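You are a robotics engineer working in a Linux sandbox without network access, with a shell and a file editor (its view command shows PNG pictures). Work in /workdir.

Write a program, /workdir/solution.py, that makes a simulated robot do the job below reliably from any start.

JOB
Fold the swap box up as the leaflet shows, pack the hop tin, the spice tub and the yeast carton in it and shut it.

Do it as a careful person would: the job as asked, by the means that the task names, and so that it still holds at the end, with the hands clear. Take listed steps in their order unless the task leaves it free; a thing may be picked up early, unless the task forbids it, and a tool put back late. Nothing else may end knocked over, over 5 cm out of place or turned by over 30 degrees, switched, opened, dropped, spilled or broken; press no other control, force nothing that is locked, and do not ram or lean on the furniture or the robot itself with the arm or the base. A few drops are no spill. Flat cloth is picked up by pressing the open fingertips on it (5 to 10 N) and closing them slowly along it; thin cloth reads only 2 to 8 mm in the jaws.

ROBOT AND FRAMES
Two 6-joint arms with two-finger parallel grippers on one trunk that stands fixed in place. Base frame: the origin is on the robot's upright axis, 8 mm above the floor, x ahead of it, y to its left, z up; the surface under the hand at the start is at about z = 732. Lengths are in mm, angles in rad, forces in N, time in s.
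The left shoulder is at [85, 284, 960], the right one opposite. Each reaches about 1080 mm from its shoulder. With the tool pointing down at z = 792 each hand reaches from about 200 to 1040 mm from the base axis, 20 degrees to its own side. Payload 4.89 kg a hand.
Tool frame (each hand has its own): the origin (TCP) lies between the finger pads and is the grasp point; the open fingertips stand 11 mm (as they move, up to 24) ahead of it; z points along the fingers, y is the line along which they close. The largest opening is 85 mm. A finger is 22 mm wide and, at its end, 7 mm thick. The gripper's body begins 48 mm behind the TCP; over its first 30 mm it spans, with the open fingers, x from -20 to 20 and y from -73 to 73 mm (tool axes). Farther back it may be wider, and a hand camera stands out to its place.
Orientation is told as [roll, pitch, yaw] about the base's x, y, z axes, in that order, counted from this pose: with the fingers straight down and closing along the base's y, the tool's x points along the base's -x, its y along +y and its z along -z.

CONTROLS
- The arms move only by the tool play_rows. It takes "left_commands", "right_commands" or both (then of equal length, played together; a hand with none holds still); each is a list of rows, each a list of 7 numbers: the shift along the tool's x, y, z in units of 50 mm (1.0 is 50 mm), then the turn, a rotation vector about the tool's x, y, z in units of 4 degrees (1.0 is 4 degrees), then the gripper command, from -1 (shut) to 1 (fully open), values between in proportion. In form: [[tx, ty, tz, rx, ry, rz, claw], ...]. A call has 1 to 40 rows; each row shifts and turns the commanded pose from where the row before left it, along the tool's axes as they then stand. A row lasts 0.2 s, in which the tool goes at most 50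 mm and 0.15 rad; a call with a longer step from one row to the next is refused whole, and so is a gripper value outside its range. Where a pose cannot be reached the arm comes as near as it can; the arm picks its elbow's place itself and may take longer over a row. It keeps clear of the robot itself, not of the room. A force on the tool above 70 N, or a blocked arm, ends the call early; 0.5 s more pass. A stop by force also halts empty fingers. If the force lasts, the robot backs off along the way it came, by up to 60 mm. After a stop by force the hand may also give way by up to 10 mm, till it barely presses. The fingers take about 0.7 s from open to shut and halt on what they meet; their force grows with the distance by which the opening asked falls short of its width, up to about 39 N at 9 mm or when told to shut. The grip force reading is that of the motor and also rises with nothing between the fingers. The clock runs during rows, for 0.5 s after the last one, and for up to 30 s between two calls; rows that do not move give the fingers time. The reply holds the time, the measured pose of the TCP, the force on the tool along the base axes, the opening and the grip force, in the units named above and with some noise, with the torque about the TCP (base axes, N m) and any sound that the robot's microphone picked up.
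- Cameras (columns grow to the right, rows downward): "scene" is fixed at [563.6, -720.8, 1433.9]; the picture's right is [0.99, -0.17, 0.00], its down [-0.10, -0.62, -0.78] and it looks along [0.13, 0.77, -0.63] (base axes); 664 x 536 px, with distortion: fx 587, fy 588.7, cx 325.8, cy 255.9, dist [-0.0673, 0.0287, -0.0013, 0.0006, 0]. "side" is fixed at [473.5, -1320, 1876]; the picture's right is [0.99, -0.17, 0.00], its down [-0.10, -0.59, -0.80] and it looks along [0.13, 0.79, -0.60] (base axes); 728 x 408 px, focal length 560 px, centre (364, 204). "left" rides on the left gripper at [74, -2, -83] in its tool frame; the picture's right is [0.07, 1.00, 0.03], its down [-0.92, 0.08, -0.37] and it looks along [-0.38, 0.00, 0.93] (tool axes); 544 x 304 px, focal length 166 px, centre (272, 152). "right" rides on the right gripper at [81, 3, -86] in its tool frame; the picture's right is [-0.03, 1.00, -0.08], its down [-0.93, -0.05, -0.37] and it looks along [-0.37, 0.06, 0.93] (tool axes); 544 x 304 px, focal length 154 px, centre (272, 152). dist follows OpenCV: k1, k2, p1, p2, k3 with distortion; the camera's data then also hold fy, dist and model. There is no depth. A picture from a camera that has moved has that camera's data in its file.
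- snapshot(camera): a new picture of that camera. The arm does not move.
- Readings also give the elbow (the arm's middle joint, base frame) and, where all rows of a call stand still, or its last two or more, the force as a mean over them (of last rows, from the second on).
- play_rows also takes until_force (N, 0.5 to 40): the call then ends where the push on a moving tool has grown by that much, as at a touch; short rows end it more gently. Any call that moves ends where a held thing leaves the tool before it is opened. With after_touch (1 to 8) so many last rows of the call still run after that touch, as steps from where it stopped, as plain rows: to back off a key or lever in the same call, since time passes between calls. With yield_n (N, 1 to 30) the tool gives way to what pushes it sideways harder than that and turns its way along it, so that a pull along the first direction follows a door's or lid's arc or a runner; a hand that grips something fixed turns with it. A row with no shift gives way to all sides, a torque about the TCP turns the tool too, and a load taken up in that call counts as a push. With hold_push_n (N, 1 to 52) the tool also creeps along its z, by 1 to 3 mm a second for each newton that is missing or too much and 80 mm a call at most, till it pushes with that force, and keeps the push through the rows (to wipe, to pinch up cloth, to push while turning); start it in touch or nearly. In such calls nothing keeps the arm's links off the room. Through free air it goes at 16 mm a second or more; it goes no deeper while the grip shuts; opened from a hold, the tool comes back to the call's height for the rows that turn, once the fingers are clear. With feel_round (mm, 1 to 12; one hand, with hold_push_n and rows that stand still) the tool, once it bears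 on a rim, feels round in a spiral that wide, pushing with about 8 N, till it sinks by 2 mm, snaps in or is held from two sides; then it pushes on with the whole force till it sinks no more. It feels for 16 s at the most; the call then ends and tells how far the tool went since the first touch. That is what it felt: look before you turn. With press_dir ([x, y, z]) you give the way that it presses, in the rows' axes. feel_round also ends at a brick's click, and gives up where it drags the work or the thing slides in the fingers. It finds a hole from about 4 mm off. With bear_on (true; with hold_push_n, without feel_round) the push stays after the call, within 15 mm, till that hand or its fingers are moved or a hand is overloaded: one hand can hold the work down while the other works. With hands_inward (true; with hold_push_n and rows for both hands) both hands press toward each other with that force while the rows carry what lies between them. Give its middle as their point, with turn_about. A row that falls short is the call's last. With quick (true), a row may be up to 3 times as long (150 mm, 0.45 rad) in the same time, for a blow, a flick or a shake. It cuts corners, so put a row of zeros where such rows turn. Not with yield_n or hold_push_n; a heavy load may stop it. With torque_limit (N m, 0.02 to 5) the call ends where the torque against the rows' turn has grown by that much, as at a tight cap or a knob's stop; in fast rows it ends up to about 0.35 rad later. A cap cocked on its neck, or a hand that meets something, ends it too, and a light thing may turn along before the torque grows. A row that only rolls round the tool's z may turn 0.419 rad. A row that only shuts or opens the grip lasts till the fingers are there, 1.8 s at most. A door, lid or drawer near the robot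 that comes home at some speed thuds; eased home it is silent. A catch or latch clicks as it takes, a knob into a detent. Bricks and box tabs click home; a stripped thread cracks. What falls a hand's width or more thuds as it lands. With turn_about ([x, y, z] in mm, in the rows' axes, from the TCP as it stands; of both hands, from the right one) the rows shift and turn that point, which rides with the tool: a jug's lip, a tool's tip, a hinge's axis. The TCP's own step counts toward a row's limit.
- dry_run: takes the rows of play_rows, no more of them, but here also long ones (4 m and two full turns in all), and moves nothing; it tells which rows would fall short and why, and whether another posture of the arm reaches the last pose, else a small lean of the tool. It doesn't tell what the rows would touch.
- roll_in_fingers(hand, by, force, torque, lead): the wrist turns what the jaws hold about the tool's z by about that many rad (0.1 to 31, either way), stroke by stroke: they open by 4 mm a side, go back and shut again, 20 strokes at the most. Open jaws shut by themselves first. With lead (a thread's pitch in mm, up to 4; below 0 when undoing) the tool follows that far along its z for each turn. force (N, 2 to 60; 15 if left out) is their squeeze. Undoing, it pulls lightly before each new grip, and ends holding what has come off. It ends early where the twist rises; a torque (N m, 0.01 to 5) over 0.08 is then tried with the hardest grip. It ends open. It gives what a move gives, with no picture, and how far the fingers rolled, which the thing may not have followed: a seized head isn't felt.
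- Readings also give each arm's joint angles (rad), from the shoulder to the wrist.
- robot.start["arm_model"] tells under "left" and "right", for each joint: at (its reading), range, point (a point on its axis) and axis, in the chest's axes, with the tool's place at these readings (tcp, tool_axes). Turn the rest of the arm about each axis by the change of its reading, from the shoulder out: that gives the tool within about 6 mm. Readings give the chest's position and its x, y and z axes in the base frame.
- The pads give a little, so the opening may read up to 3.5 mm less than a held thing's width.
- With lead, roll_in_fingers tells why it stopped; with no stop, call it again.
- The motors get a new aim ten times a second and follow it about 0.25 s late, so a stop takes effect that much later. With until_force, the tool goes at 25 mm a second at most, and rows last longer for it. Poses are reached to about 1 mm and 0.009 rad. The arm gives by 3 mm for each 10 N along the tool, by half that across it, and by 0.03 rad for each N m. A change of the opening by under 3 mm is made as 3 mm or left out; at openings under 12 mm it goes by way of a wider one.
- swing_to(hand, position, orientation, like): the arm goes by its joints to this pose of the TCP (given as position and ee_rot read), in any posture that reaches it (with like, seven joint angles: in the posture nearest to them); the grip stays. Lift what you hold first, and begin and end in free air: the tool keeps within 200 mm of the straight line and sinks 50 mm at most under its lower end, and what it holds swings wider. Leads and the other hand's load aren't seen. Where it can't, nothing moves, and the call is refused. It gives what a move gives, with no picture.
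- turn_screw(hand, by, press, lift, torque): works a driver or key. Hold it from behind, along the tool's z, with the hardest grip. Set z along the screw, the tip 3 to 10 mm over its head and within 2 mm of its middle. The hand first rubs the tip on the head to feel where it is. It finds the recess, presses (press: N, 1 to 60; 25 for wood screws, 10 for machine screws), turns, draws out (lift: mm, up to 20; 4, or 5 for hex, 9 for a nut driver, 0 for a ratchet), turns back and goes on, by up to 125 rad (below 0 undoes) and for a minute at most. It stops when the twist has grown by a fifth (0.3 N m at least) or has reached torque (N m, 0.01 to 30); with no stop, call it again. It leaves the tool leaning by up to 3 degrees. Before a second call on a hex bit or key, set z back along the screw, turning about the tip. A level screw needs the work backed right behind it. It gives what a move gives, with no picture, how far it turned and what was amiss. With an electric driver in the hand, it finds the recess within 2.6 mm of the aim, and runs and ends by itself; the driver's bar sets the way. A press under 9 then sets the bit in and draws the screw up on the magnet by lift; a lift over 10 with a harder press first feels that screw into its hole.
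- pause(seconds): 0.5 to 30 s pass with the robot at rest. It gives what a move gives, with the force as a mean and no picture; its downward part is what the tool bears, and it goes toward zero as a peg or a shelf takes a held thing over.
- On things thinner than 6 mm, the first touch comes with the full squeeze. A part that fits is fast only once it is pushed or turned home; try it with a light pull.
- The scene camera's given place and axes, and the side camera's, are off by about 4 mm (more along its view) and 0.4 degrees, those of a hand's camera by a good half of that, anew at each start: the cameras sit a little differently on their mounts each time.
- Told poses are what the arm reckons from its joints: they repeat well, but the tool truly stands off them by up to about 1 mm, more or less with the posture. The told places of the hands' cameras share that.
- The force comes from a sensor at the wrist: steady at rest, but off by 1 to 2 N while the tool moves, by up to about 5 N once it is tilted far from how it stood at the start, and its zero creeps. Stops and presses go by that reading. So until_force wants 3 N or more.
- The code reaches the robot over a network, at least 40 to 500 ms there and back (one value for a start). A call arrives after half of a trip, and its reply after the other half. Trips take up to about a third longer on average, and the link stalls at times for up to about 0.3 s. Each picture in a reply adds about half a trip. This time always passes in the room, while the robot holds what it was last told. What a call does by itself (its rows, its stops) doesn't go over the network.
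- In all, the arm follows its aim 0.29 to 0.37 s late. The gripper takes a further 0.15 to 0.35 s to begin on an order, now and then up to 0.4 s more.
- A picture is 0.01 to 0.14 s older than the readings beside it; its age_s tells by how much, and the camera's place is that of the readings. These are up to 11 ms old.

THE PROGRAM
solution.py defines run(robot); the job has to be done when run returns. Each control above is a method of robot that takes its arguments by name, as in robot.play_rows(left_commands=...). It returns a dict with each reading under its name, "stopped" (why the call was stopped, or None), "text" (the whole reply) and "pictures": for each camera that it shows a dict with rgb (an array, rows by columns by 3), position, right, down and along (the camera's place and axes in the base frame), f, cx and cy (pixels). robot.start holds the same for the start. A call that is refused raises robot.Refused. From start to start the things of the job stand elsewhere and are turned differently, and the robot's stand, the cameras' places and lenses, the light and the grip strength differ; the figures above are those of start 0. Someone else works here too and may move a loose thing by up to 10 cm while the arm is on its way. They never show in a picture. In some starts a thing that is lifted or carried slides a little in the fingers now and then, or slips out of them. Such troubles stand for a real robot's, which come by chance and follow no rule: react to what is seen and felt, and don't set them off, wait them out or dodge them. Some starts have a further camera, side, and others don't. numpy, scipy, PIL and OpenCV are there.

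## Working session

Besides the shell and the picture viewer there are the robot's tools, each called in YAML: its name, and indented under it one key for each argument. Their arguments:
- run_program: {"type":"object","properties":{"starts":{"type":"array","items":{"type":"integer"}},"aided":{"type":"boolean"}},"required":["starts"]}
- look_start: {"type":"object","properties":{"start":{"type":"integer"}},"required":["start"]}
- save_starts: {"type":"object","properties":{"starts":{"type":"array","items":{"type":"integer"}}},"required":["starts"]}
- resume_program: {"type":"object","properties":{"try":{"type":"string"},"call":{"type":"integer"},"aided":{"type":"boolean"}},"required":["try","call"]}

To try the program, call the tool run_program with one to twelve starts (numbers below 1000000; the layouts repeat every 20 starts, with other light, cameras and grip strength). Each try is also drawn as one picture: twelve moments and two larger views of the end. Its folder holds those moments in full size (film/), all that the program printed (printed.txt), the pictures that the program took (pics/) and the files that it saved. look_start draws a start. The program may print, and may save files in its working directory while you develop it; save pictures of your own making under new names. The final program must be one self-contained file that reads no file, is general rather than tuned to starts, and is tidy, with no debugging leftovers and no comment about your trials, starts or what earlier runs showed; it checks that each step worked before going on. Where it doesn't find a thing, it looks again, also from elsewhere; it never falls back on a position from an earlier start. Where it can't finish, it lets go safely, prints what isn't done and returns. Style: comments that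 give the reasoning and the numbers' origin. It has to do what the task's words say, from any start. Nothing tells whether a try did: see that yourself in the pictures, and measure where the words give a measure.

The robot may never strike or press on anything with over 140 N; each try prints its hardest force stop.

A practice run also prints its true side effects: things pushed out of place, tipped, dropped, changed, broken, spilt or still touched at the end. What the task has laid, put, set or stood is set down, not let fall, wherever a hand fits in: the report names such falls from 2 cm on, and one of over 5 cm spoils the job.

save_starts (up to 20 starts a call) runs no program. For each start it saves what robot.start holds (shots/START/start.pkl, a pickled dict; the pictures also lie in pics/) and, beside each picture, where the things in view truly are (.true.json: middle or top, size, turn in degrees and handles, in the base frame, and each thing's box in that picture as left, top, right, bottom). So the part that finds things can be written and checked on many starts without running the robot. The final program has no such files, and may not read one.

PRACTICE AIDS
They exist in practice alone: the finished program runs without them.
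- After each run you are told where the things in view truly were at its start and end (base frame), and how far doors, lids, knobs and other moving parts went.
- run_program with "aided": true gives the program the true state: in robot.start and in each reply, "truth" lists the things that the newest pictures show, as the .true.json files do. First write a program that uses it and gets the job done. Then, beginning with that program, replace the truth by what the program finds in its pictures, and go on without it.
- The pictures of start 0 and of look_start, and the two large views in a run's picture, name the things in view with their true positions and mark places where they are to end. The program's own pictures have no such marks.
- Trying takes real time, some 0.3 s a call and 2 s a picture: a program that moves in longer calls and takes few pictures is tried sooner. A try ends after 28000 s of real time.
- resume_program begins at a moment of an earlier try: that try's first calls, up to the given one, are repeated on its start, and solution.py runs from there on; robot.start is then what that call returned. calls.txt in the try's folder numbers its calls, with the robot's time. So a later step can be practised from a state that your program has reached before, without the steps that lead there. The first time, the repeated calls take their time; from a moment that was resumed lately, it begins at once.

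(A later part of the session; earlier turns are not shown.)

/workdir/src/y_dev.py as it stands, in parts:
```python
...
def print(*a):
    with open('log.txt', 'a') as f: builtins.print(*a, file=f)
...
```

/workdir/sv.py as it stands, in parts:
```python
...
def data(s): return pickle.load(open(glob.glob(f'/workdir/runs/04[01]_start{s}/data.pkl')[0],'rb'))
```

```bash
cd /workdir && ls && cat mk.sh lg.sh && wc -l src/*
```

```text
__pycache__
dev
geo.py
keep
lg.sh
mk.sh
mont.py
pics
runs
shots
solution.py
src
start0
sv.py
vis.py
#!/bin/bash
# usage: mk.sh 'python settings'
cat src/a_rig.py src/d_fold.py src/e_*.py src/y_dev.py src/z_aided.py > solution.py 2>/dev/null; echo "$1" >> solution.py; python3 -m py_compile solution.py
#!/bin/bash
for d in $(ls -d /workdir/runs/*|tail -${1:-1}); do echo $d; cat $d/log.txt; tail -5 $d/printed.txt; done
  105 src/a_rig.py
  188 src/d_fold.py
   25 src/e_1.py
   23 src/e_2.py
   17 src/e_3.py
   67 src/e_4.py
   30 src/y_dev.py
   13 src/z_aided.py
  468 total
```

```bash
cd /workdir && cat src/a_rig.py src/d_fold.py
```

```text
from collections import namedtuple

import cv2
import numpy as np
from scipy import ndimage, optimize
from scipy.spatial.transform import Rotation

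HANDS = ("left", "right")
UP = np.array([0.0, 0.0, 1.0])
DOWN = np.diag([-1.0, 1.0, -1.0])  # the tool's axes at roll = pitch = yaw = 0

# A waypoint: TCP, tool axes, jaw opening, and the longest step (mm a row) on the way to it.
Way = namedtuple("Way", "p R w step")


class Unfinished(Exception):
    """A step could not be done; the text says which."""


def vec(*a):
    return np.array(a, float)


def cs(deg):
    return vec(np.cos(np.radians(deg)), np.sin(np.radians(deg)))


def angle_of(x, y):
    return np.degrees(np.arctan2(y, x))


def turn(rotvec):
    return Rotation.from_rotvec(rotvec).as_matrix()


def turn_between(R, Q):
    return Rotation.from_matrix(R.T @ Q).as_rotvec()


def ahead(w):
    """How far the fingertips stand ahead of the TCP: they swing on 57.5 mm links, 24.3 mm when shut."""
    return np.sqrt(57.5 ** 2 - (w / 2 - 5.7) ** 2) - 32.9


class Rig:
    """Both arms. Rows are steps from the commanded pose, so that pose is tracked here as `aim`."""

    def __init__(self, robot):
        self.robot, self.last = robot, robot.start
        self.aim = {h: Way(*self.pose(h), self.opening(h), 0) for h in HANDS}
        self.zero = {h: np.zeros(3) for h in HANDS}
        self.heard = ""

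    def pose(self, h):
        return vec(*self.last[h + "_position"]), Rotation.from_euler("xyz", self.last[h + "_ee_rot"]).as_matrix() @ DOWN

    def opening(self, h):
        return self.last[h + "_opening"]

    def force(self, h):
        return vec(*self.last[h + "_force"]) - self.zero[h]

    def tare(self, h):
        """In free air: take up the arm's last millimetre of error and the force sensor's creep."""
        p, R = self.pose(h)
        keep = np.linalg.norm(turn_between(R, self.aim[h].R)) < 0.012
        self.aim[h] = self.aim[h]._replace(p=p, R=self.aim[h].R if keep else R)
        self.zero[h] = vec(*self.last[h + "_force"])

    def steps(self, h, ways):
        """The waypoints cut into steps that each fit into one row."""
        a, out = self.aim[h], []
        for b in ways:
            rv = turn_between(a.R, b.R)
            n = int(np.ceil(max(np.linalg.norm(b.p - a.p) / b.step, np.linalg.norm(rv) / 0.12, 1)))
            out += [b._replace(p=a.p + (b.p - a.p) * t, R=a.R @ turn(rv * t)) for t in np.arange(1, n + 1) / n]
            a = b
        return out

    def rows(self, h, steps):
        return [[float(x) for x in (*(a.R.T @ (b.p - a.p) / 50), *(turn_between(a.R, b.R) / np.radians(4)),
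                                    np.clip(b.w / 42.5 - 1, -1, 1))] for a, b in zip([self.aim[h]] + steps, steps)]

    def go(self, paths, **options):
        """Play {hand: waypoints}. Returns why the robot stopped early, or None."""
        steps = {h: self.steps(h, ways) for h, ways in paths.items()}
        n = max(map(len, steps.values()))
        steps = {h: s + s[-1:] * (n - len(s)) for h, s in steps.items()}
        for i in range(0, n, 40):
            part = {h: s[i:i + 40] for h, s in steps.items()}
            self.last = self.robot.play_rows(**{h + "_commands": self.rows(h, s) for h, s in part.items()}, **options)
            self.heard += self.last["text"]
            for h, s in part.items():
                self.aim[h] = s[-1]
            if self.last["stopped"]:
                # A stop sets the commanded pose of both hands to where they are.
                for h in HANDS:
                    self.aim[h] = Way(*self.pose(h), self.aim[h].w, 0)
                return self.last["stopped"]
        return None

    def wait(self, seconds):
        self.last = self.robot.pause(seconds=seconds)
        self.heard += self.last["text"]


class Frame:
    """The box's frame: origin in the middle of the floor's card, y toward the lid, x toward the robot."""

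    def __init__(self, centre, yaw):
        self.centre, self.yaw = centre, yaw
        self.axes = turn(UP * np.radians(yaw))
        self.mirrored = self.axes[0, 0] > 0
        if self.mirrored:
            self.axes[:, 0] *= -1

    def tool(self, lean=0.0, roll=0.0):
        tilt = turn(vec(-np.radians(lean), 0, 0))
        x, z = self.axes @ tilt @ vec(*cs(roll), 0), self.axes @ tilt @ -UP
        return np.array([x, np.cross(z, x), z]).T

    def at(self, tip, lean=0.0, w=0.0, step=30.0, roll=0.0):
        R = self.tool(lean, roll)
        return Way(self.centre + self.axes @ vec(*tip) - R[:, 2] * ahead(w), R, w, step)


class Job:
    def __init__(self, robot):
        self.rig = Rig(robot)

    def go(self, h, ways, **options):
        return self.rig.go({h: ways}, **options)

    def tip(self, h):
        p, R = self.rig.pose(h)
        return self.box.axes.T @ (p + R[:, 2] * ahead(self.rig.opening(h)) - self.box.centre)

    def force(self, h):
        return self.box.axes.T @ self.rig.force(h)

    def shifted(self, h, by, step=30.0):
        aim = self.rig.aim[h]
        return aim._replace(p=aim.p + self.box.axes @ vec(*by), step=step)

    def press(self, h, want):
        for _ in range(4):
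            error = self.force(h) - vec(*want)
            if np.linalg.norm(error) < 3.5:
                break
            self.go(h, [self.shifted(h, error / vec(3.2, 3.2, 2.5), 6)])
        log(self, 'press', h, '-')

    def hold(self, h, y, lean, x=0.0):
        self.go(h, [self.box.at((x, y, 90), lean), self.box.at((x, y, 12), lean)])
        self.rig.tare(h)
        self.go(h, [self.box.at((x, y, -4), lean, step=4)])

    def let_go(self, h):
        slack = self.rig.aim[h]._replace(p=self.rig.pose(h)[0], step=6)
        self.go(h, [slack, slack._replace(p=slack.p + UP * 8), slack._replace(p=slack.p + UP * 90, step=30)])
        self.rig.tare(h)

    def corner(self, hinge, out, d, z, lean=0.0, step=10.0):
        """Fingertip with its leading corner d outside a crease and z above it."""
        out = vec(*out, 0)
        c, s = cs(lean)
        return self.box.at(vec(*hinge, 0) + out * (d + 11 * c) + UP * (z - 11 * s), lean * out[1], step=step, roll=90 * out[1])

    def lift_edge(self, h, hinge, out, length, top, preload=8.0):
        at = lambda d, z, step: self.corner(hinge, out, d, z, step=step)
        self.go(h, [at(length + 6, 90, 30), at(length + 6, 4, 30)])
        self.rig.tare(h)
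        r = length - preload
        self.go(h, [at(length + 2, -1.5, 4), at(length - 1, -3, 4), at(r, -3, 4)]
                + [at(r * cs(a)[0], (r + 2) * cs(a)[1] - 1.5, 6) for a in np.linspace(0, top, 9)])
        log(self, 'lift', h)
        held = self.force(h)[:2] @ vec(*out) > 3
        self.go(h, [at(length + 6, length * cs(top)[1] - 10, 10), at(length + 6, 2, 15)])
        return held

    def overbend(self, h, hinge, out, length, to):
        r = length - 13

        def at(a):
            c, s = cs(a)
            lean = np.clip(a - 20, 0, 33) * abs(out[1])
            if a < 90:
                return self.corner(hinge, out, length * c + 1.5 * s, max(length * s - 13, 0.5), lean)
            return self.corner(hinge, out, r * c + 1.5 * s, r * s - 1.5 * c, lean)

        self.go(h, [self.corner(hinge, out, length + 6, 2)] + [at(a) for a in np.linspace(0, to, 22)])
        log(self, 'bend', h)
        self.rig.wait(6)
        log(self, 'dwell', h)
        bent = np.linalg.norm(self.force(h)) > 2.5
        self.go(h, [at(a)._replace(step=15) for a in np.linspace(to, 60, 8)] + [self.corner(hinge, out, 30, 90, 33 * abs(out[1]), 30)])
        log(self, 'off', h)
        return bent

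    def fold_panel(self, h, holder, hinge, out, length, to, aside=0.0):
        for _ in range(3):
            self.press(holder, (-9 * out[0], -9 * out[1], 50))
            self.see(h)
            if self.lift_edge(h, hinge, out, length, 40) and self.overbend(h, (hinge[0], hinge[1] + aside), out, length, to):
                return
        raise Unfinished('panel')

    def fold_ear(self, h, sx, sy, to=150):
        def at(a, clear=0.0, z=18.0, step=12.0):
            c, s = cs(a)
            along, normal = vec(-sx * s, sy * c, 0), vec(sx * c, sy * s, 0)
            return self.box.at(vec(86.5 * sx, 78 * sy, z) + along * 42 + normal * (1.5 + clear + 11 * abs(c) + 9 * abs(s)), step=step)

        self.go(h, [at(0, 38, 90, 30), at(0, 38, step=30)] + [at(a) for a in np.linspace(0, to, 16)])
        self.rig.wait(4)
        log(self, 'ear', h)
        self.go(h, [at(a, step=20) for a in np.linspace(to, 55, 6)] + [at(55, z=90, step=30)])
        log(self, 'off', h)

    def sides(self):
        F, K, at = self.F, self.K, self.box.at
        self.rig.go({F: [at((0, -150, 150))], K: [at((0, 120, 150), 38)]})
        self.hold(K, 15, 38)
        for sx in (1, -1):
            self.go(F, [self.box.at((0, -100, 90)), self.box.at((150 * sx, -60, 90))])
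            self.fold_panel(F, K, (86.5 * sx, 17), (sx, 0), 53, 158, aside=-37)

    def ears(self):
        F, K = self.F, self.K
        self.press(K, (0, 0, 20)); self.see(F)
        for sx in (-1, 1):
            self.fold_ear(F, sx, -1)
        self.let_go(K)
        self.rig.go({K: [self.box.at((0, 130, 100))], F: [self.box.at((0, -60, 100), -38)]})
        self.hold(F, 5, -30); self.see(K)
        for sx in (-1, 1):
            self.fold_ear(K, sx, 1)
        for sx in (1, -1):
            at = lambda d, z, step: self.corner((86.5 * sx, 50), (sx, 0), d, z, step=step)
            self.go(K, [self.box.at((60 * sx, 110, 90)), at(25, 90, 30), at(25, 40, 30), at(-1, 40, 8), at(25, 40, 8), at(25, 90, 30), self.box.at((60 * sx, 110, 90))])
        log(self, 'nudged', K)
        self.let_go(F)
        self.rig.go({F: [self.box.at((0, -150, 100))], K: [self.box.at((0, 60, 100), 38)]})

    def front_up(self):
        F, K = self.F, self.K
        self.hold(K, 55, 38)
        self.press(K, (0, 6, 45)); self.see(F)
        at = lambda d, z, lean=0, step=6: self.corner((0, -81.5), (0, -1), d, z, lean, step)
        arc = lambda a, step: at(*((100 - a / 25) * cs(a)), step=step)
        if not self.lift_edge(F, (0, -134.5), (0, -1), 56.5, 36, 6.0):
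            raise Unfinished('front lift')
        self.go(F, [at(115, -2), at(108, -2), at(105, 12), at(97, 28)] + [arc(a, 7) for a in range(22, 100, 4)])
        log(self, 'arc', F)
        self.go(F, [arc(a, 20) for a in range(90, 30, -10)] + [at(120, 50, 0, 20), at(120, 20, 30, 20), at(68, 30, 30, 10), at(28, 42, 30), at(2, 42, 30)])
        self.rig.wait(6)
        log(self, 'up', F)

    def roll_over(self):
        F = self.F

        def at(y, z, lean, w, step=5):
            """The inner finger's pad edge at (y, z)."""
            return self.box.at((0, y - w / 2 * cs(lean)[0], z - w / 2 * cs(lean)[1]), -lean, w, step)

        self.go(F, [at(-88.5, 80, 30, 0, 10)] + [at(-88.5, 80, 30, w) for w in (10, 20, 30, 40, 40)]
                + [at(-77, 78.5, 28, 40), at(-67, 74, 25, 40)])
        log(self, 'over', F)
        self.go(F, [at(-59, 66, 20, 40), at(-54, 56, 15, 40)])
        log(self, 'flat', F)
        self.go(F, [at(-52, 44, 8, 37), at(-56, 34, 0, 30)])
        log(self, 'down', F)
        if self.force(F)[2] > 14: raise Unfinished('jam')
        self.go(F, [at(-83.5 + w, z, 0, w) for w, z in ((26, 30), (22, 27), (18, 25), (14, 24), (14, 24))])
        log(self, 'in', F)
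        self.go(F, [self.box.at((0, -78, 23), w=4)] * 4)
        log(self, 'shut', F)
        self.go(F, [self.box.at((0, -78, 23), w=30)] * 4)
        self.go(F, [self.box.at((0, -78, 100), w=30)])
        log(self, 'open', F)

    def wings(self):
        F, K = self.F, self.K
        self.let_go(K)
        self.go(K, [self.box.at((0, 340, 100))])
        self.hold(F, 222, -38)
        for sx in (1, -1):
            self.go(K, [self.box.at((0, 330, 90)), self.box.at((140 * sx, 290, 90))])
            self.fold_panel(K, F, (82 * sx, 220), (sx, 0), 44, WING, aside=25)

    def flap(self):
        self.go(self.K, [self.box.at((-100, 340, 90)), self.box.at((0, 345, 90))])
        self.fold_panel(self.K, self.F, (0, 287.7), (0, 1), 45, FLAP)
```

```bash
cd /workdir && cat src/e_1.py src/e_2.py src/e_3.py src/e_4.py src/y_dev.py src/z_aided.py; cat sv.py vis.py dev/survey.py
```

```text
def front2(self):
    F, K = self.F, self.K
    at = lambda d, z, step: self.corner((0, -134.5), (0, -1), d, z, step=step)
    L = 56.5
    self.go(F, [at(L + 6, 90, 30), at(L + 6, 4, 30)]); self.rig.tare(F); self.see(F)
    for pre in (5, 4, 6):
        r = L - pre
        self.go(F, [at(L + 2, -1.5, 4), at(L - 1, -3, 4), at(r, -3, 4)]); log(self, 'in', F)
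        self.go(F, [at(r * cs(a)[0], (r + 3) * cs(a)[1] - 2, 3) for a in np.linspace(0, 28, 10)]); log(self, 'lift', F)
        held = self.force(F)[1] < -3
        self.go(F, [at(L + 6, 14, 10), at(L + 6, 2, 15)]); log(self, 'off', F)
        if held: break
    at = lambda d, z, lean=0, step=6: self.corner((0, -81.5), (0, -1), d, z, lean, step)
    arc = lambda a, step: at(*((100 - a / 25) * cs(a)), step=step)
    self.go(F, [at(112, -1.5), at(105.5, -1.5), at(103.5, 12, 0, 4), at(97, 27, 0, 4)]); log(self, 'p2', F)
    self.go(F, [arc(a, 7) for a in range(22, 50, 4)]); log(self, 'arc', F)
    self.go(F, [arc(a, 7) for a in range(50, 100, 4)]); log(self, 'arc', F)
    self.go(F, [arc(a, 20) for a in range(90, 30, -10)] + [at(120, 50, 0, 20), at(120, 24, 35, 20)]); log(self, 'off', F)
    self.go(F, [at(60, 28, 35, 10)]); log(self, 'push', F)
    self.go(F, [at(28, 38, 25), at(2, 42, 12)])
    self.rig.wait(4)
    log(self, 'up', F)
    self.go(F, [at(28, 38, 25, 15), at(90, 38, 25, 20)]); log(self, 'rest', F)
Job.front2 = front2

def roll2(self):
    F, K = self.F, self.K
    def at(y, z, lean, w, step=5):
        return self.box.at((0, y - w / 2 * cs(lean)[0], z - w / 2 * cs(lean)[1]), -lean, w, step)
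    def insist(way, n=1):
        keep = self.rig.aim[K]._replace(step=8)
        for _ in range(4):
            if not self.rig.go({F: [way] * n, K: [keep]}): break
    self.press(K, (0, 0, 40))
    self.go(F, [at(-175, 80, 30, 0, 20)] + [at(-170, 75, 30, w) for w in (25, 52, 52)]); self.rig.tare(F); self.see(F)
    self.go(F, [at(-120, 90, 30, 52, 10), at(-85, 97, 30, 52, 8)] + [at(*p, 7) for p in [(-65, 95, 28, 52), (-49, 85, 25, 52), (-39, 70, 20, 52), (-36, 53, 12, 52), (-39, 37, 4, 48)]])
    for p in [(-46, 24, -4, 42), (-53, 17, -9, 37), (-59, 14, -12, 32)]:
        insist(at(*p), 2); log(self, str(p[:2]), F)
    insist(at(-64, 14, -12, 27)._replace(w=0), 3); log(self, 'shut', F)
    for y, z, lean, w in ((-66, 15, -8, 22), (-69, 16, -4, 17), (-72, 17, 0, 11), (-72, 17, 3, 11), (-72, 15, -3, 11), (-72, 15, 0, 11)):
        insist(at(y, z, lean, w)._replace(w=0), 2); log(self, 'rock%d' % lean, F)
    self.see(F, self.K)
    self.go(F, [self.box.at((0, -78, 16), w=30)] * 4)
    log(self, 'open', F)
    self.go(F, [self.box.at((0, -78, 100), w=30)])
    log(self, 'away', F)
Job.roll2 = roll2

def seat(self):
    F, K = self.F, self.K
    self.let_go(K)
    self.go(F, [self.box.at((0, -74, 100))] * 4 + [self.box.at((0, -74, 64))]); self.rig.tare(F); self.see(F)
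    for z in (55, 52, 48, 44, 40, 37):
        self.go(F, [self.box.at((0, -74, z), step=3)]); log(self, 'z%d' % z, F)
    self.go(F, [self.box.at((0, -74, 60), step=5), self.box.at((0, -74, 100))]); log(self, 'away', F)
Job.seat = seat
def wings(self):
    F, K = self.F, self.K
    self.go(K, [self.box.at((0, 340, 100))])
    self.hold(F, 222, -38)
    for sx in (1, -1):
        self.go(K, [self.box.at((0, 330, 90)), self.box.at((140 * sx, 290, 90))])
        self.fold_panel(K, F, (82 * sx, 220), (sx, 0), 44, WING, aside=25)
Job.wings = wings

def resync(self):
    self.rig.go({h: [self.shifted(h, (0, 0, 25), 8)] for h in [getattr(self, k) for k in RESYNC]})
    for k in RESYNC: self.rig.tare(getattr(self, k))
    self.see('left', 'right')
Job.resync = resync
def flap(self):
    F, K = self.F, self.K
    self.hold(F, 222, -38)
    self.go(K, [self.box.at((-100, 340, 90)), self.box.at((0, 345, 90))])
    self.press(F, (0, -9, 50)); self.see(K)
    self.lift_edge(K, (0, 287.7), (0, 1), 45, 40)
    def at(a):
        c, s = cs(a)
        return self.corner((0, 287.7), (0, 1), 45 * c + 1.5 * s, max(45 * s - 13, 0.5), np.clip(a - 70, 0, 10))
    self.go(K, [at(a) for a in np.linspace(0, 88, 14)]); log(self, 'flap', K)
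    self.go(K, [self.corner((0, 287.7), (0, 1), 50, 30, 20)]); log(self, 'off', K)
Job.flap = flap
def back_up(self):
    F, K = self.F, self.K
    at = self.box.at
    self.let_go(F)
    self.go(F, [at((0, 150, 110), -20), at((0, 0, 110), -12)])
    self.hold(F, 0, -12); self.press(F, (0, 0, 35)); self.see(K)
    def on_flap(a, beta=72, step=8):
        d, z = 206.2 * cs(a) + 22 * cs(a + beta) + 1.5 * cs(a + beta - 90)
        return self.corner((0, 81.5), (0, 1), d, z, 45 - a / 3, step)
    self.go(K, [self.corner((0, 287.7), (0, 1), 40, 21, 45), on_flap(0)]); log(self, 'on', K)
    for a in (10, 20, 30, 50, 70, 92):
        self.go(K, [on_flap(a - 10), on_flap(a - 5), on_flap(a)]); log(self, 'lift%d' % a, K)
    self.rig.wait(3)
    self.go(K, [on_flap(a, step=20) for a in (80, 70, 60, 50, 45)] + [self.corner((0, 81.5), (0, 1), 200, 150, 40, 20)]); log(self, 'rest', K)
    self.let_go(F)
Job.back_up = back_up
def shut(self):
    F, K = self.F, self.K
    self.see(F); at = self.box.at
    self.go(F, [at((0, -80, 100), -45), at((0, -78, 66), -45)]); self.rig.tare(F)
    self.go(F, [at((0, -75, 50), -45, step=4)]); self.press(F, (0, 0, 35))
    def push(a, r=170, off=0, step=12):
        c, s = cs(a)
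        return self.corner((0, 81.5), (0, 1), r * c + (1.5 + off) * s, r * s - (1.5 + off) * c, np.clip(105 - a, 15, 55), step)
    self.go(K, [push(a) for a in (30, 40, 50, 60, 70, 80, 90)]); log(self, 'up', K)
    def lid(a, step=8):
        c, s = cs(90 + a)
        r = np.interp(a, (20, 40), (117, 55))
        return self.corner((0, 81.5), (0, 1), r * c + 1.5 * s, 53 + r * s - 1.5 * c, np.interp(a, (40, 65), (15, -3)), step)
    for a in (20, 30, 45):
        self.go(K, [lid(a - 10), lid(a - 5), lid(a)]); log(self, 'lid%d' % a, K)
    slack = self.rig.aim[F]._replace(p=self.rig.pose(F)[0], step=6)
    self.go(F, [slack, slack._replace(p=slack.p + UP * 6), at((0, -125, 70), -45, step=15)]); self.rig.tare(F); log(self, 'F off', K)
    self.go(K, [lid(55), lid(62), lid(68)]); log(self, 'lid68', K)
    self.see(F, 'scene'); at = self.box.at
    def tuck(a, beta, s=28):
        y, z = vec(81.5, 53) + 153.2 * cs(90 + a) + s * cs(90 + a + beta) + 1.5 * cs(a + beta)
        return at((0, y - 4, z - 4), -45, step=5)
    for b in (40, 60, 80, 97):
        self.go(F, [tuck(66, b - 10), tuck(66, b)]); log(self, 'tuck%d' % b, F)
    for a in (72, 77):
        self.rig.go({F: [tuck(a - 3, 97), tuck(a - 1.5, 97), tuck(a, 97)], K: [lid(a - 1), lid(a + .5), lid(a + 2)]}); log(self, 'in%d' % a, F); log(self, 'K', K)
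    self.go(F, [at((0, -100, 70), -45, step=8)]); log(self, 'off', F)
    for a in (84, 88, 92, 95):
        self.go(K, [lid(a, 3)]); log(self, 'lid%d' % a, K)
        if self.force(K)[2] > 25: break
    self.go(K, [self.shifted(K, (0, 0, 15), 3), self.shifted(K, (0, 0, 100))]); log(self, 'up', K)
    self.rig.wait(8); log(self, 'later', K)
Job.shut = shut

import builtins, time
np.set_printoptions(precision=1, suppress=True, linewidth=200)
def print(*a):
    with open('log.txt', 'a') as f: builtins.print(*a, file=f)
TRUTH = {}; SHOWN = {}
class Spy:
    def __init__(s, robot): s.r = robot; s.start = robot.start; s.Refused = robot.Refused; s.n = 0; s.note(robot.start)
    def note(s, rep):
        tr = rep.get('truth') or []
        if isinstance(tr, dict): tr = tr.get('things', [])
        for t in tr: TRUTH[t['name']] = t
    def __getattr__(s, name):
        def f(**kw):
            rep = getattr(s.r, name)(**kw); s.note(rep); s.n += 1
            if name in ('play_rows', 'pause'):
                for l in rep['text'].split('\n'):
                    if l and not l.startswith(('left_', 'right_', 'chest', 'time')) and 'mean' not in l and 'joints allow' not in l: print('   >>', l[:150])
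            return rep
        return f
def log(job, tag, h, *extra):
    b = TRUTH.get('swap box'); out = []
    for n, t in sorted(TRUTH.items()):
        if 'now' in t and n.startswith('swap') and abs(t['now'] - SHOWN.get(n, 0)) >= 1.5:
            SHOWN[n] = t['now']; out.append('%s=%.0f' % (''.join(w[0] for w in n[9:].split()), t['now']))
    if b:
        d = job.box.axes.T @ (vec(*b['centre']) - job.box.centre); dy = (b['yaw'] - job.box.yaw + 180) % 360 - 180
        if np.abs(d).max() > 1.4 or abs(dy) > 0.9 or b['tilt']: out.append('BOX %s %.1f t%s' % (d, dy, b['tilt']))
    w = job.rig.opening(h)
    print('%.0fs' % job.rig.last['time_s'], tag, job.tip(h), 'F', job.force(h), *(['w%.1f/%.0f' % (w, job.rig.last[h + '_grip_force'])] if w > 1 else []), *out, *extra)

def see(self, *cams):
    for c in cams: self.rig.robot.snapshot(camera=c)
    b = TRUTH['swap box']; self.box = Frame(vec(*b['centre'][:2], Z or b['centre'][2]), b['yaw'])
    self.F, self.K = ('right', 'left') if self.box.mirrored else ('left', 'right')
Job.see = see
def run(robot):
    job = Job(Spy(robot)); job.see('scene')
    try:
        for s in STAGES:
            print('==', s, 't=%.1f' % job.rig.last['time_s']); getattr(job, s)()
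    except Unfinished as e: print('UNFINISHED', e)
    job.see('left', 'right', 'scene'); log(job, 'end', job.F)
import pickle,glob,numpy as np
def data(s): return pickle.load(open(glob.glob(f'/workdir/runs/04[01]_start{s}/data.pkl')[0],'rb'))
import json,numpy as np,cv2
from PIL import Image
def load(f):
    d=json.load(open(f[:-4]+'.json')); d={k:(np.array(v,float) if isinstance(v,list) else v) for k,v in d.items()}
    d['rgb']=np.array(Image.open(f).convert('RGB')); return d
def project(p,P):
    q=(np.asarray(P,float)-p['position'])@np.array([p['right'],p['down'],p['along']]).T
    x,y=q[...,0]/q[...,2],q[...,1]/q[...,2]
    if 'dist' in p:
        k1,k2,p1,p2,k3=p['dist']; r=x*x+y*y; s=1+k1*r+k2*r*r+k3*r**3
        x,y=x*s+2*p1*x*y+p2*(r+2*x*x),y*s+p1*(r+2*y*y)+2*p2*x*y
    uv=np.stack([p['f']*x+p['cx'],p.get('fy',p['f'])*y+p['cy']],-1)
    uv[q[...,2]<1]=-1e4
    return uv
import glob,pickle
def truth(s):
    th={}
    for f in glob.glob(f'/workdir/shots/{s}/pics/*.true.json'):
        for t in json.load(open(f))['things']: th[t['name']]=t
    return th
def start(s): return pickle.load(open(f'/workdir/shots/{s}/start.pkl','rb'))

import pickle
def run(robot):
    job = Job(Spy(robot)); rig = job.rig; data = []
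    def shoot(tag, cams):
        for c in cams:
            r = rig.robot.snapshot(camera=c)
            data.append(dict(tag=tag, cam=c, pic=r['pictures'][c], last={k: v for k, v in rig.last.items() if k not in ('pictures', 'truth')}, truth=dict(TRUTH)))
    R = turn(vec(0, np.radians(21), 0)) @ DOWN
    rig.go({h: [rig.aim[h]._replace(p=vec(*rig.aim[h].p[:2], 1150), w=0, step=45), Way(vec(720, 230 * s, 1150), R, 0, 45)] for h, s in zip(HANDS, (1, -1))})
    shoot('A', HANDS)
    rig.go({h: [Way(vec(540, 520 * s, 1150), R, 0, 45)] for h, s in zip(HANDS, (1, -1))})
    shoot('B', HANDS + ('scene',))
    job.see()
    for roll in (0, 85, -85):
        rig.go({job.F: [job.box.at((-40, -90, 200), roll=roll, step=45)], job.K: [job.box.at((-40, 230, 200), roll=roll, step=45)]}) if roll == 1 else \
        rig.go({job.F: [job.box.at((30, -90, 210), roll=roll, step=45)], job.K: [job.box.at((30, 230, 210), roll=roll, step=45)]})
        print(roll, [(np.linalg.norm(rig.pose(h)[0] - rig.aim[h].p).round(1), np.linalg.norm(turn_between(rig.pose(h)[1], rig.aim[h].R)).round(3)) for h in HANDS], [l for l in rig.last['text'].split('\n') if 'allow' in l])
        shoot('C%d' % roll, HANDS)
    rig.go({h: [Way(vec(*rig.aim[h].p[:2], 1080), DOWN, 85, 45), Way(vec(540, 400 * s, 1080), DOWN, 85, 45)] for h, s in zip(HANDS, (1, -1))})
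    for n in ('hop tin', 'spice tub', 'yeast carton'):
        if n not in TRUTH: print('no', n); continue
        c = TRUTH[n]['centre']; h = 'left' if c[1] > 0 else 'right'; z = TRUTH[n]['foot_top_z'][0]
        rig.go({h: [Way(vec(*c[:2], 1080), DOWN, 85, 45), Way(vec(*c[:2], z + 130), DOWN, 85, 45)]}); shoot('H ' + n, [h])
        rig.go({h: [Way(vec(*TRUTH[n]['centre'][:2], z + 55), DOWN, 85, 45)]}); shoot('L ' + n, [h])
        print(n, c, TRUTH[n]['centre'])
        rig.go({h: [Way(vec(*c[:2], 1080), DOWN, 85, 45), Way(vec(540, 400 * np.sign(c[1]), 1080), DOWN, 85, 45)]})
    pickle.dump(data, open('data.pkl', 'wb'))
Z = 0
```

```bash
cd /workdir && cat mont.py && python3 -c "
import sv,numpy as np
from PIL import Image
d=sv.data(40)
for e in d: print(e['tag'],e['cam'],e['pic']['rgb'].shape,np.round(e['pic']['position']),np.round(e['pic']['along'],2), round(e['pic']['f']))
print(d[0]['pic'].keys())
for k,t in d[-1]['truth'].items(): print(k,{a:b for a,b in t.items() if a not in('name',)})
"

```

```text
import sys
from PIL import Image
# usage: mont.py out cols scale file[:x0,y0,x1,y1] ...
out,cols,sc=sys.argv[1],int(sys.argv[2]),float(sys.argv[3])
ims=[]
for a in sys.argv[4:]:
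    f,_,c=a.partition(':'); im=Image.open(f).convert('RGB')
    if c: im=im.crop(tuple(map(int,c.split(','))))
    ims.append(im.resize((int(im.width*sc),int(im.height*sc)),Image.LANCZOS))
w=max(i.width for i in ims);h=max(i.height for i in ims)
W=Image.new('RGB',(w*cols,h*((len(ims)+cols-1)//cols)))
for k,i in enumerate(ims): W.paste(i,((k%cols)*w,(k//cols)*h))
W.save(out)
A left (304, 544, 3) [ 679.  228. 1252.] [ 0.13  0.   -0.99] 158
A right (304, 544, 3) [ 671. -233. 1260.] [ 0.1  -0.04 -0.99] 182
B left (304, 544, 3) [ 498.  517. 1251.] [ 0.13 -0.   -0.99] 158
B right (304, 544, 3) [ 491. -523. 1260.] [ 0.1  -0.04 -0.99] 182
B scene (536, 664, 3) [ 625. -606. 1576.] [ 0.1   0.63 -0.77] 527
C0 left (304, 544, 3) [ 522.  117. 1048.] [ 0.36  0.3  -0.88] 158
C0 right (304, 544, 3) [ 720. -136. 1053.] [ 0.37  0.25 -0.89] 182
C85 left (304, 544, 3) [ 623.  106. 1048.] [-0.27  0.38 -0.88] 158
C85 right (304, 544, 3) [ 835. -146. 1054.] [-0.23  0.39 -0.89] 182
C-85 left (304, 544, 3) [ 524.  217. 1048.] [ 0.33 -0.33 -0.88] 158
C-85 right (304, 544, 3) [ 721.  -21. 1053.] [ 0.29 -0.35 -0.89] 182
H hop tin left (304, 544, 3) [603. 393. 942.] [ 0.47 -0.   -0.88] 158
L hop tin left (304, 544, 3) [603. 393. 867.] [ 0.47 -0.   -0.88] 158
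H spice tub left (304, 544, 3) [499. 363. 942.] [ 0.47 -0.   -0.88] 158
L spice tub left (304, 544, 3) [499. 364. 868.] [ 0.47 -0.   -0.88] 158
H yeast carton right (304, 544, 3) [ 644. -293.  947.] [ 0.45 -0.04 -0.89] 182
L yeast carton right (304, 544, 3) [ 644. -293.  872.] [ 0.45 -0.04 -0.89] 182
dict_keys(['position', 'right', 'down', 'along', 'f', 'cx', 'cy', 'age_s', 'rgb'])
swap box {'centre': [659.0, 117.0, 734.0], 'size': [173.0, 163.0, 3.0], 'yaw': -140.0, 'tilt': 0, 'foot_top_z': [732.0, 735.0]}
hop tin {'centre': [678.0, 395.0, 743.0], 'size': [54.0, 54.0, 21.0], 'yaw': 141.0, 'tilt': 0, 'foot_top_z': [732.0, 753.0]}
swap box inside {'top': [660.0, 116.0, 735.0], 'size': [146.0, 126.0], 'yaw': -140.0}
spice tub {'centre': [574.0, 366.0, 743.0], 'size': [52.0, 52.0, 22.0], 'yaw': 111.0, 'tilt': 0, 'foot_top_z': [732.0, 754.0]}
yeast carton {'centre': [729.0, -290.0, 742.0], 'size': [64.0, 41.0, 20.0], 'yaw': 155.0, 'tilt': 0, 'foot_top_z': [732.0, 753.0]}
swap box inner wall {'centre': [551.0, 245.0, 734.0], 'handles': [[539.0, 259.0, 734.0]], 'moves': 'turns', 'axis': [0.76, 0.65, 0.0], 'pivot': [568.0, 225.0, 734.0], 'now': -0.0, 'shut_open': [90.0, 0.0]}
swap box right back ear {'centre': [643.0, -38.0, 734.0], 'handles': [[660.0, -53.0, 734.0]], 'moves': 'turns', 'axis': [-0.76, -0.65, 0.0], 'pivot': [623.0, -16.0, 734.0], 'now': 0.0, 'shut_open': [90.0, 0.0]}
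swap box wall top {'centre': [570.0, 222.0, 734.0], 'moves': 'turns', 'axis': [0.76, 0.65, 0.0], 'pivot': [572.0, 220.0, 734.0], 'now': -0.0, 'shut_open': [90.0, 0.0]}
swap box right side {'centre': [573.0, 44.0, 734.0], 'moves': 'turns', 'axis': [-0.65, 0.76, 0.0], 'pivot': [593.0, 61.0, 734.0], 'now': -0.0, 'shut_open': [90.0, 0.0]}
swap box front wall {'centre': [589.0, 200.0, 734.0], 'moves': 'turns', 'axis': [0.76, 0.65, 0.0], 'pivot': [607.0, 179.0, 734.0], 'now': -0.0, 'shut_open': [90.0, 0.0]}
swap box left front ear {'centre': [676.0, 272.0, 734.0], 'handles': [[653.0, 283.0, 734.0]], 'moves': 'turns', 'axis': [0.76, 0.65, 0.0], 'pivot': [696.0, 250.0, 734.0], 'now': -0.0, 'shut_open': [90.0, 0.0]}
swap box right lid wing {'centre': [720.0, -113.0, 734.0], 'handles': [[715.0, -133.0, 734.0]], 'moves': 'turns', 'axis': [-0.65, 0.76, 0.0], 'pivot': [733.0, -97.0, 734.0], 'now': 0.0, 'shut_open': [90.0, 0.0]}
swap box right front ear {'centre': [504.0, 126.0, 734.0], 'handles': [[492.0, 146.0, 734.0]], 'moves': 'turns', 'axis': [0.76, 0.65, 0.0], 'pivot': [522.0, 103.0, 734.0], 'now': -0.0, 'shut_open': [90.0, 0.0]}
swap box back wall {'centre': [729.0, 34.0, 734.0], 'moves': 'turns', 'axis': [-0.76, -0.65, 0.0], 'pivot': [712.0, 55.0, 734.0], 'now': -0.0, 'shut_open': [90.0, 0.0]}
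swap box lid {'centre': [796.0, -44.0, 734.0], 'moves': 'turns', 'axis': [-0.76, -0.65, 0.0], 'pivot': [746.0, 14.0, 734.0], 'now': 0.0, 'shut_open': [90.0, 0.0]}
swap box left side {'centre': [746.0, 190.0, 734.0], 'moves': 'turns', 'axis': [0.65, -0.76, 0.0], 'pivot': [725.0, 173.0, 734.0], 'now': -0.0, 'shut_open': [90.0, 0.0]}
leaflet {'centre': [931.0, 231.0, 865.0], 'size': [420.0, 193.0, 265.0], 'yaw': -63.0, 'tilt': 0, 'foot_top_z': [732.0, 998.0]}
empty beer bottle {'centre': [718.0, -464.0, 847.0], 'size': [64.0, 64.0, 230.0], 'yaw': 107.0, 'tilt': 0, 'foot_top_z': [732.0, 962.0]}
swap box left back ear {'centre': [815.0, 108.0, 734.0], 'handles': [[822.0, 84.0, 734.0]], 'moves': 'turns', 'axis': [-0.76, -0.65, 0.0], 'pivot': [797.0, 131.0, 734.0], 'now': 0.0, 'shut_open': [90.0, 0.0]}
swap box lid flap {'centre': [859.0, -119.0, 734.0], 'handles': [[869.0, -131.0, 734.0]], 'moves': 'turns', 'axis': [-0.76, -0.65, 0.0], 'pivot': [845.0, -103.0, 734.0], 'now': 0.0, 'shut_open': [90.0, 0.0]}
swap box left lid wing {'centre': [876.0, 19.0, 734.0], 'handles': [[897.0, 21.0, 734.0]], 'moves': 'turns', 'axis': [0.65, -0.76, 0.0], 'pivot': [859.0, 9.0, 734.0], 'now': 0.0, 'shut_open': [90.0, 0.0]}
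bag of trail mix {'centre': [927.0, 639.0, 827.0], 'size': [135.0, 54.0, 190.0], 'yaw': 126.0, 'tilt': 0, 'foot_top_z': [732.0, 922.0]}
```

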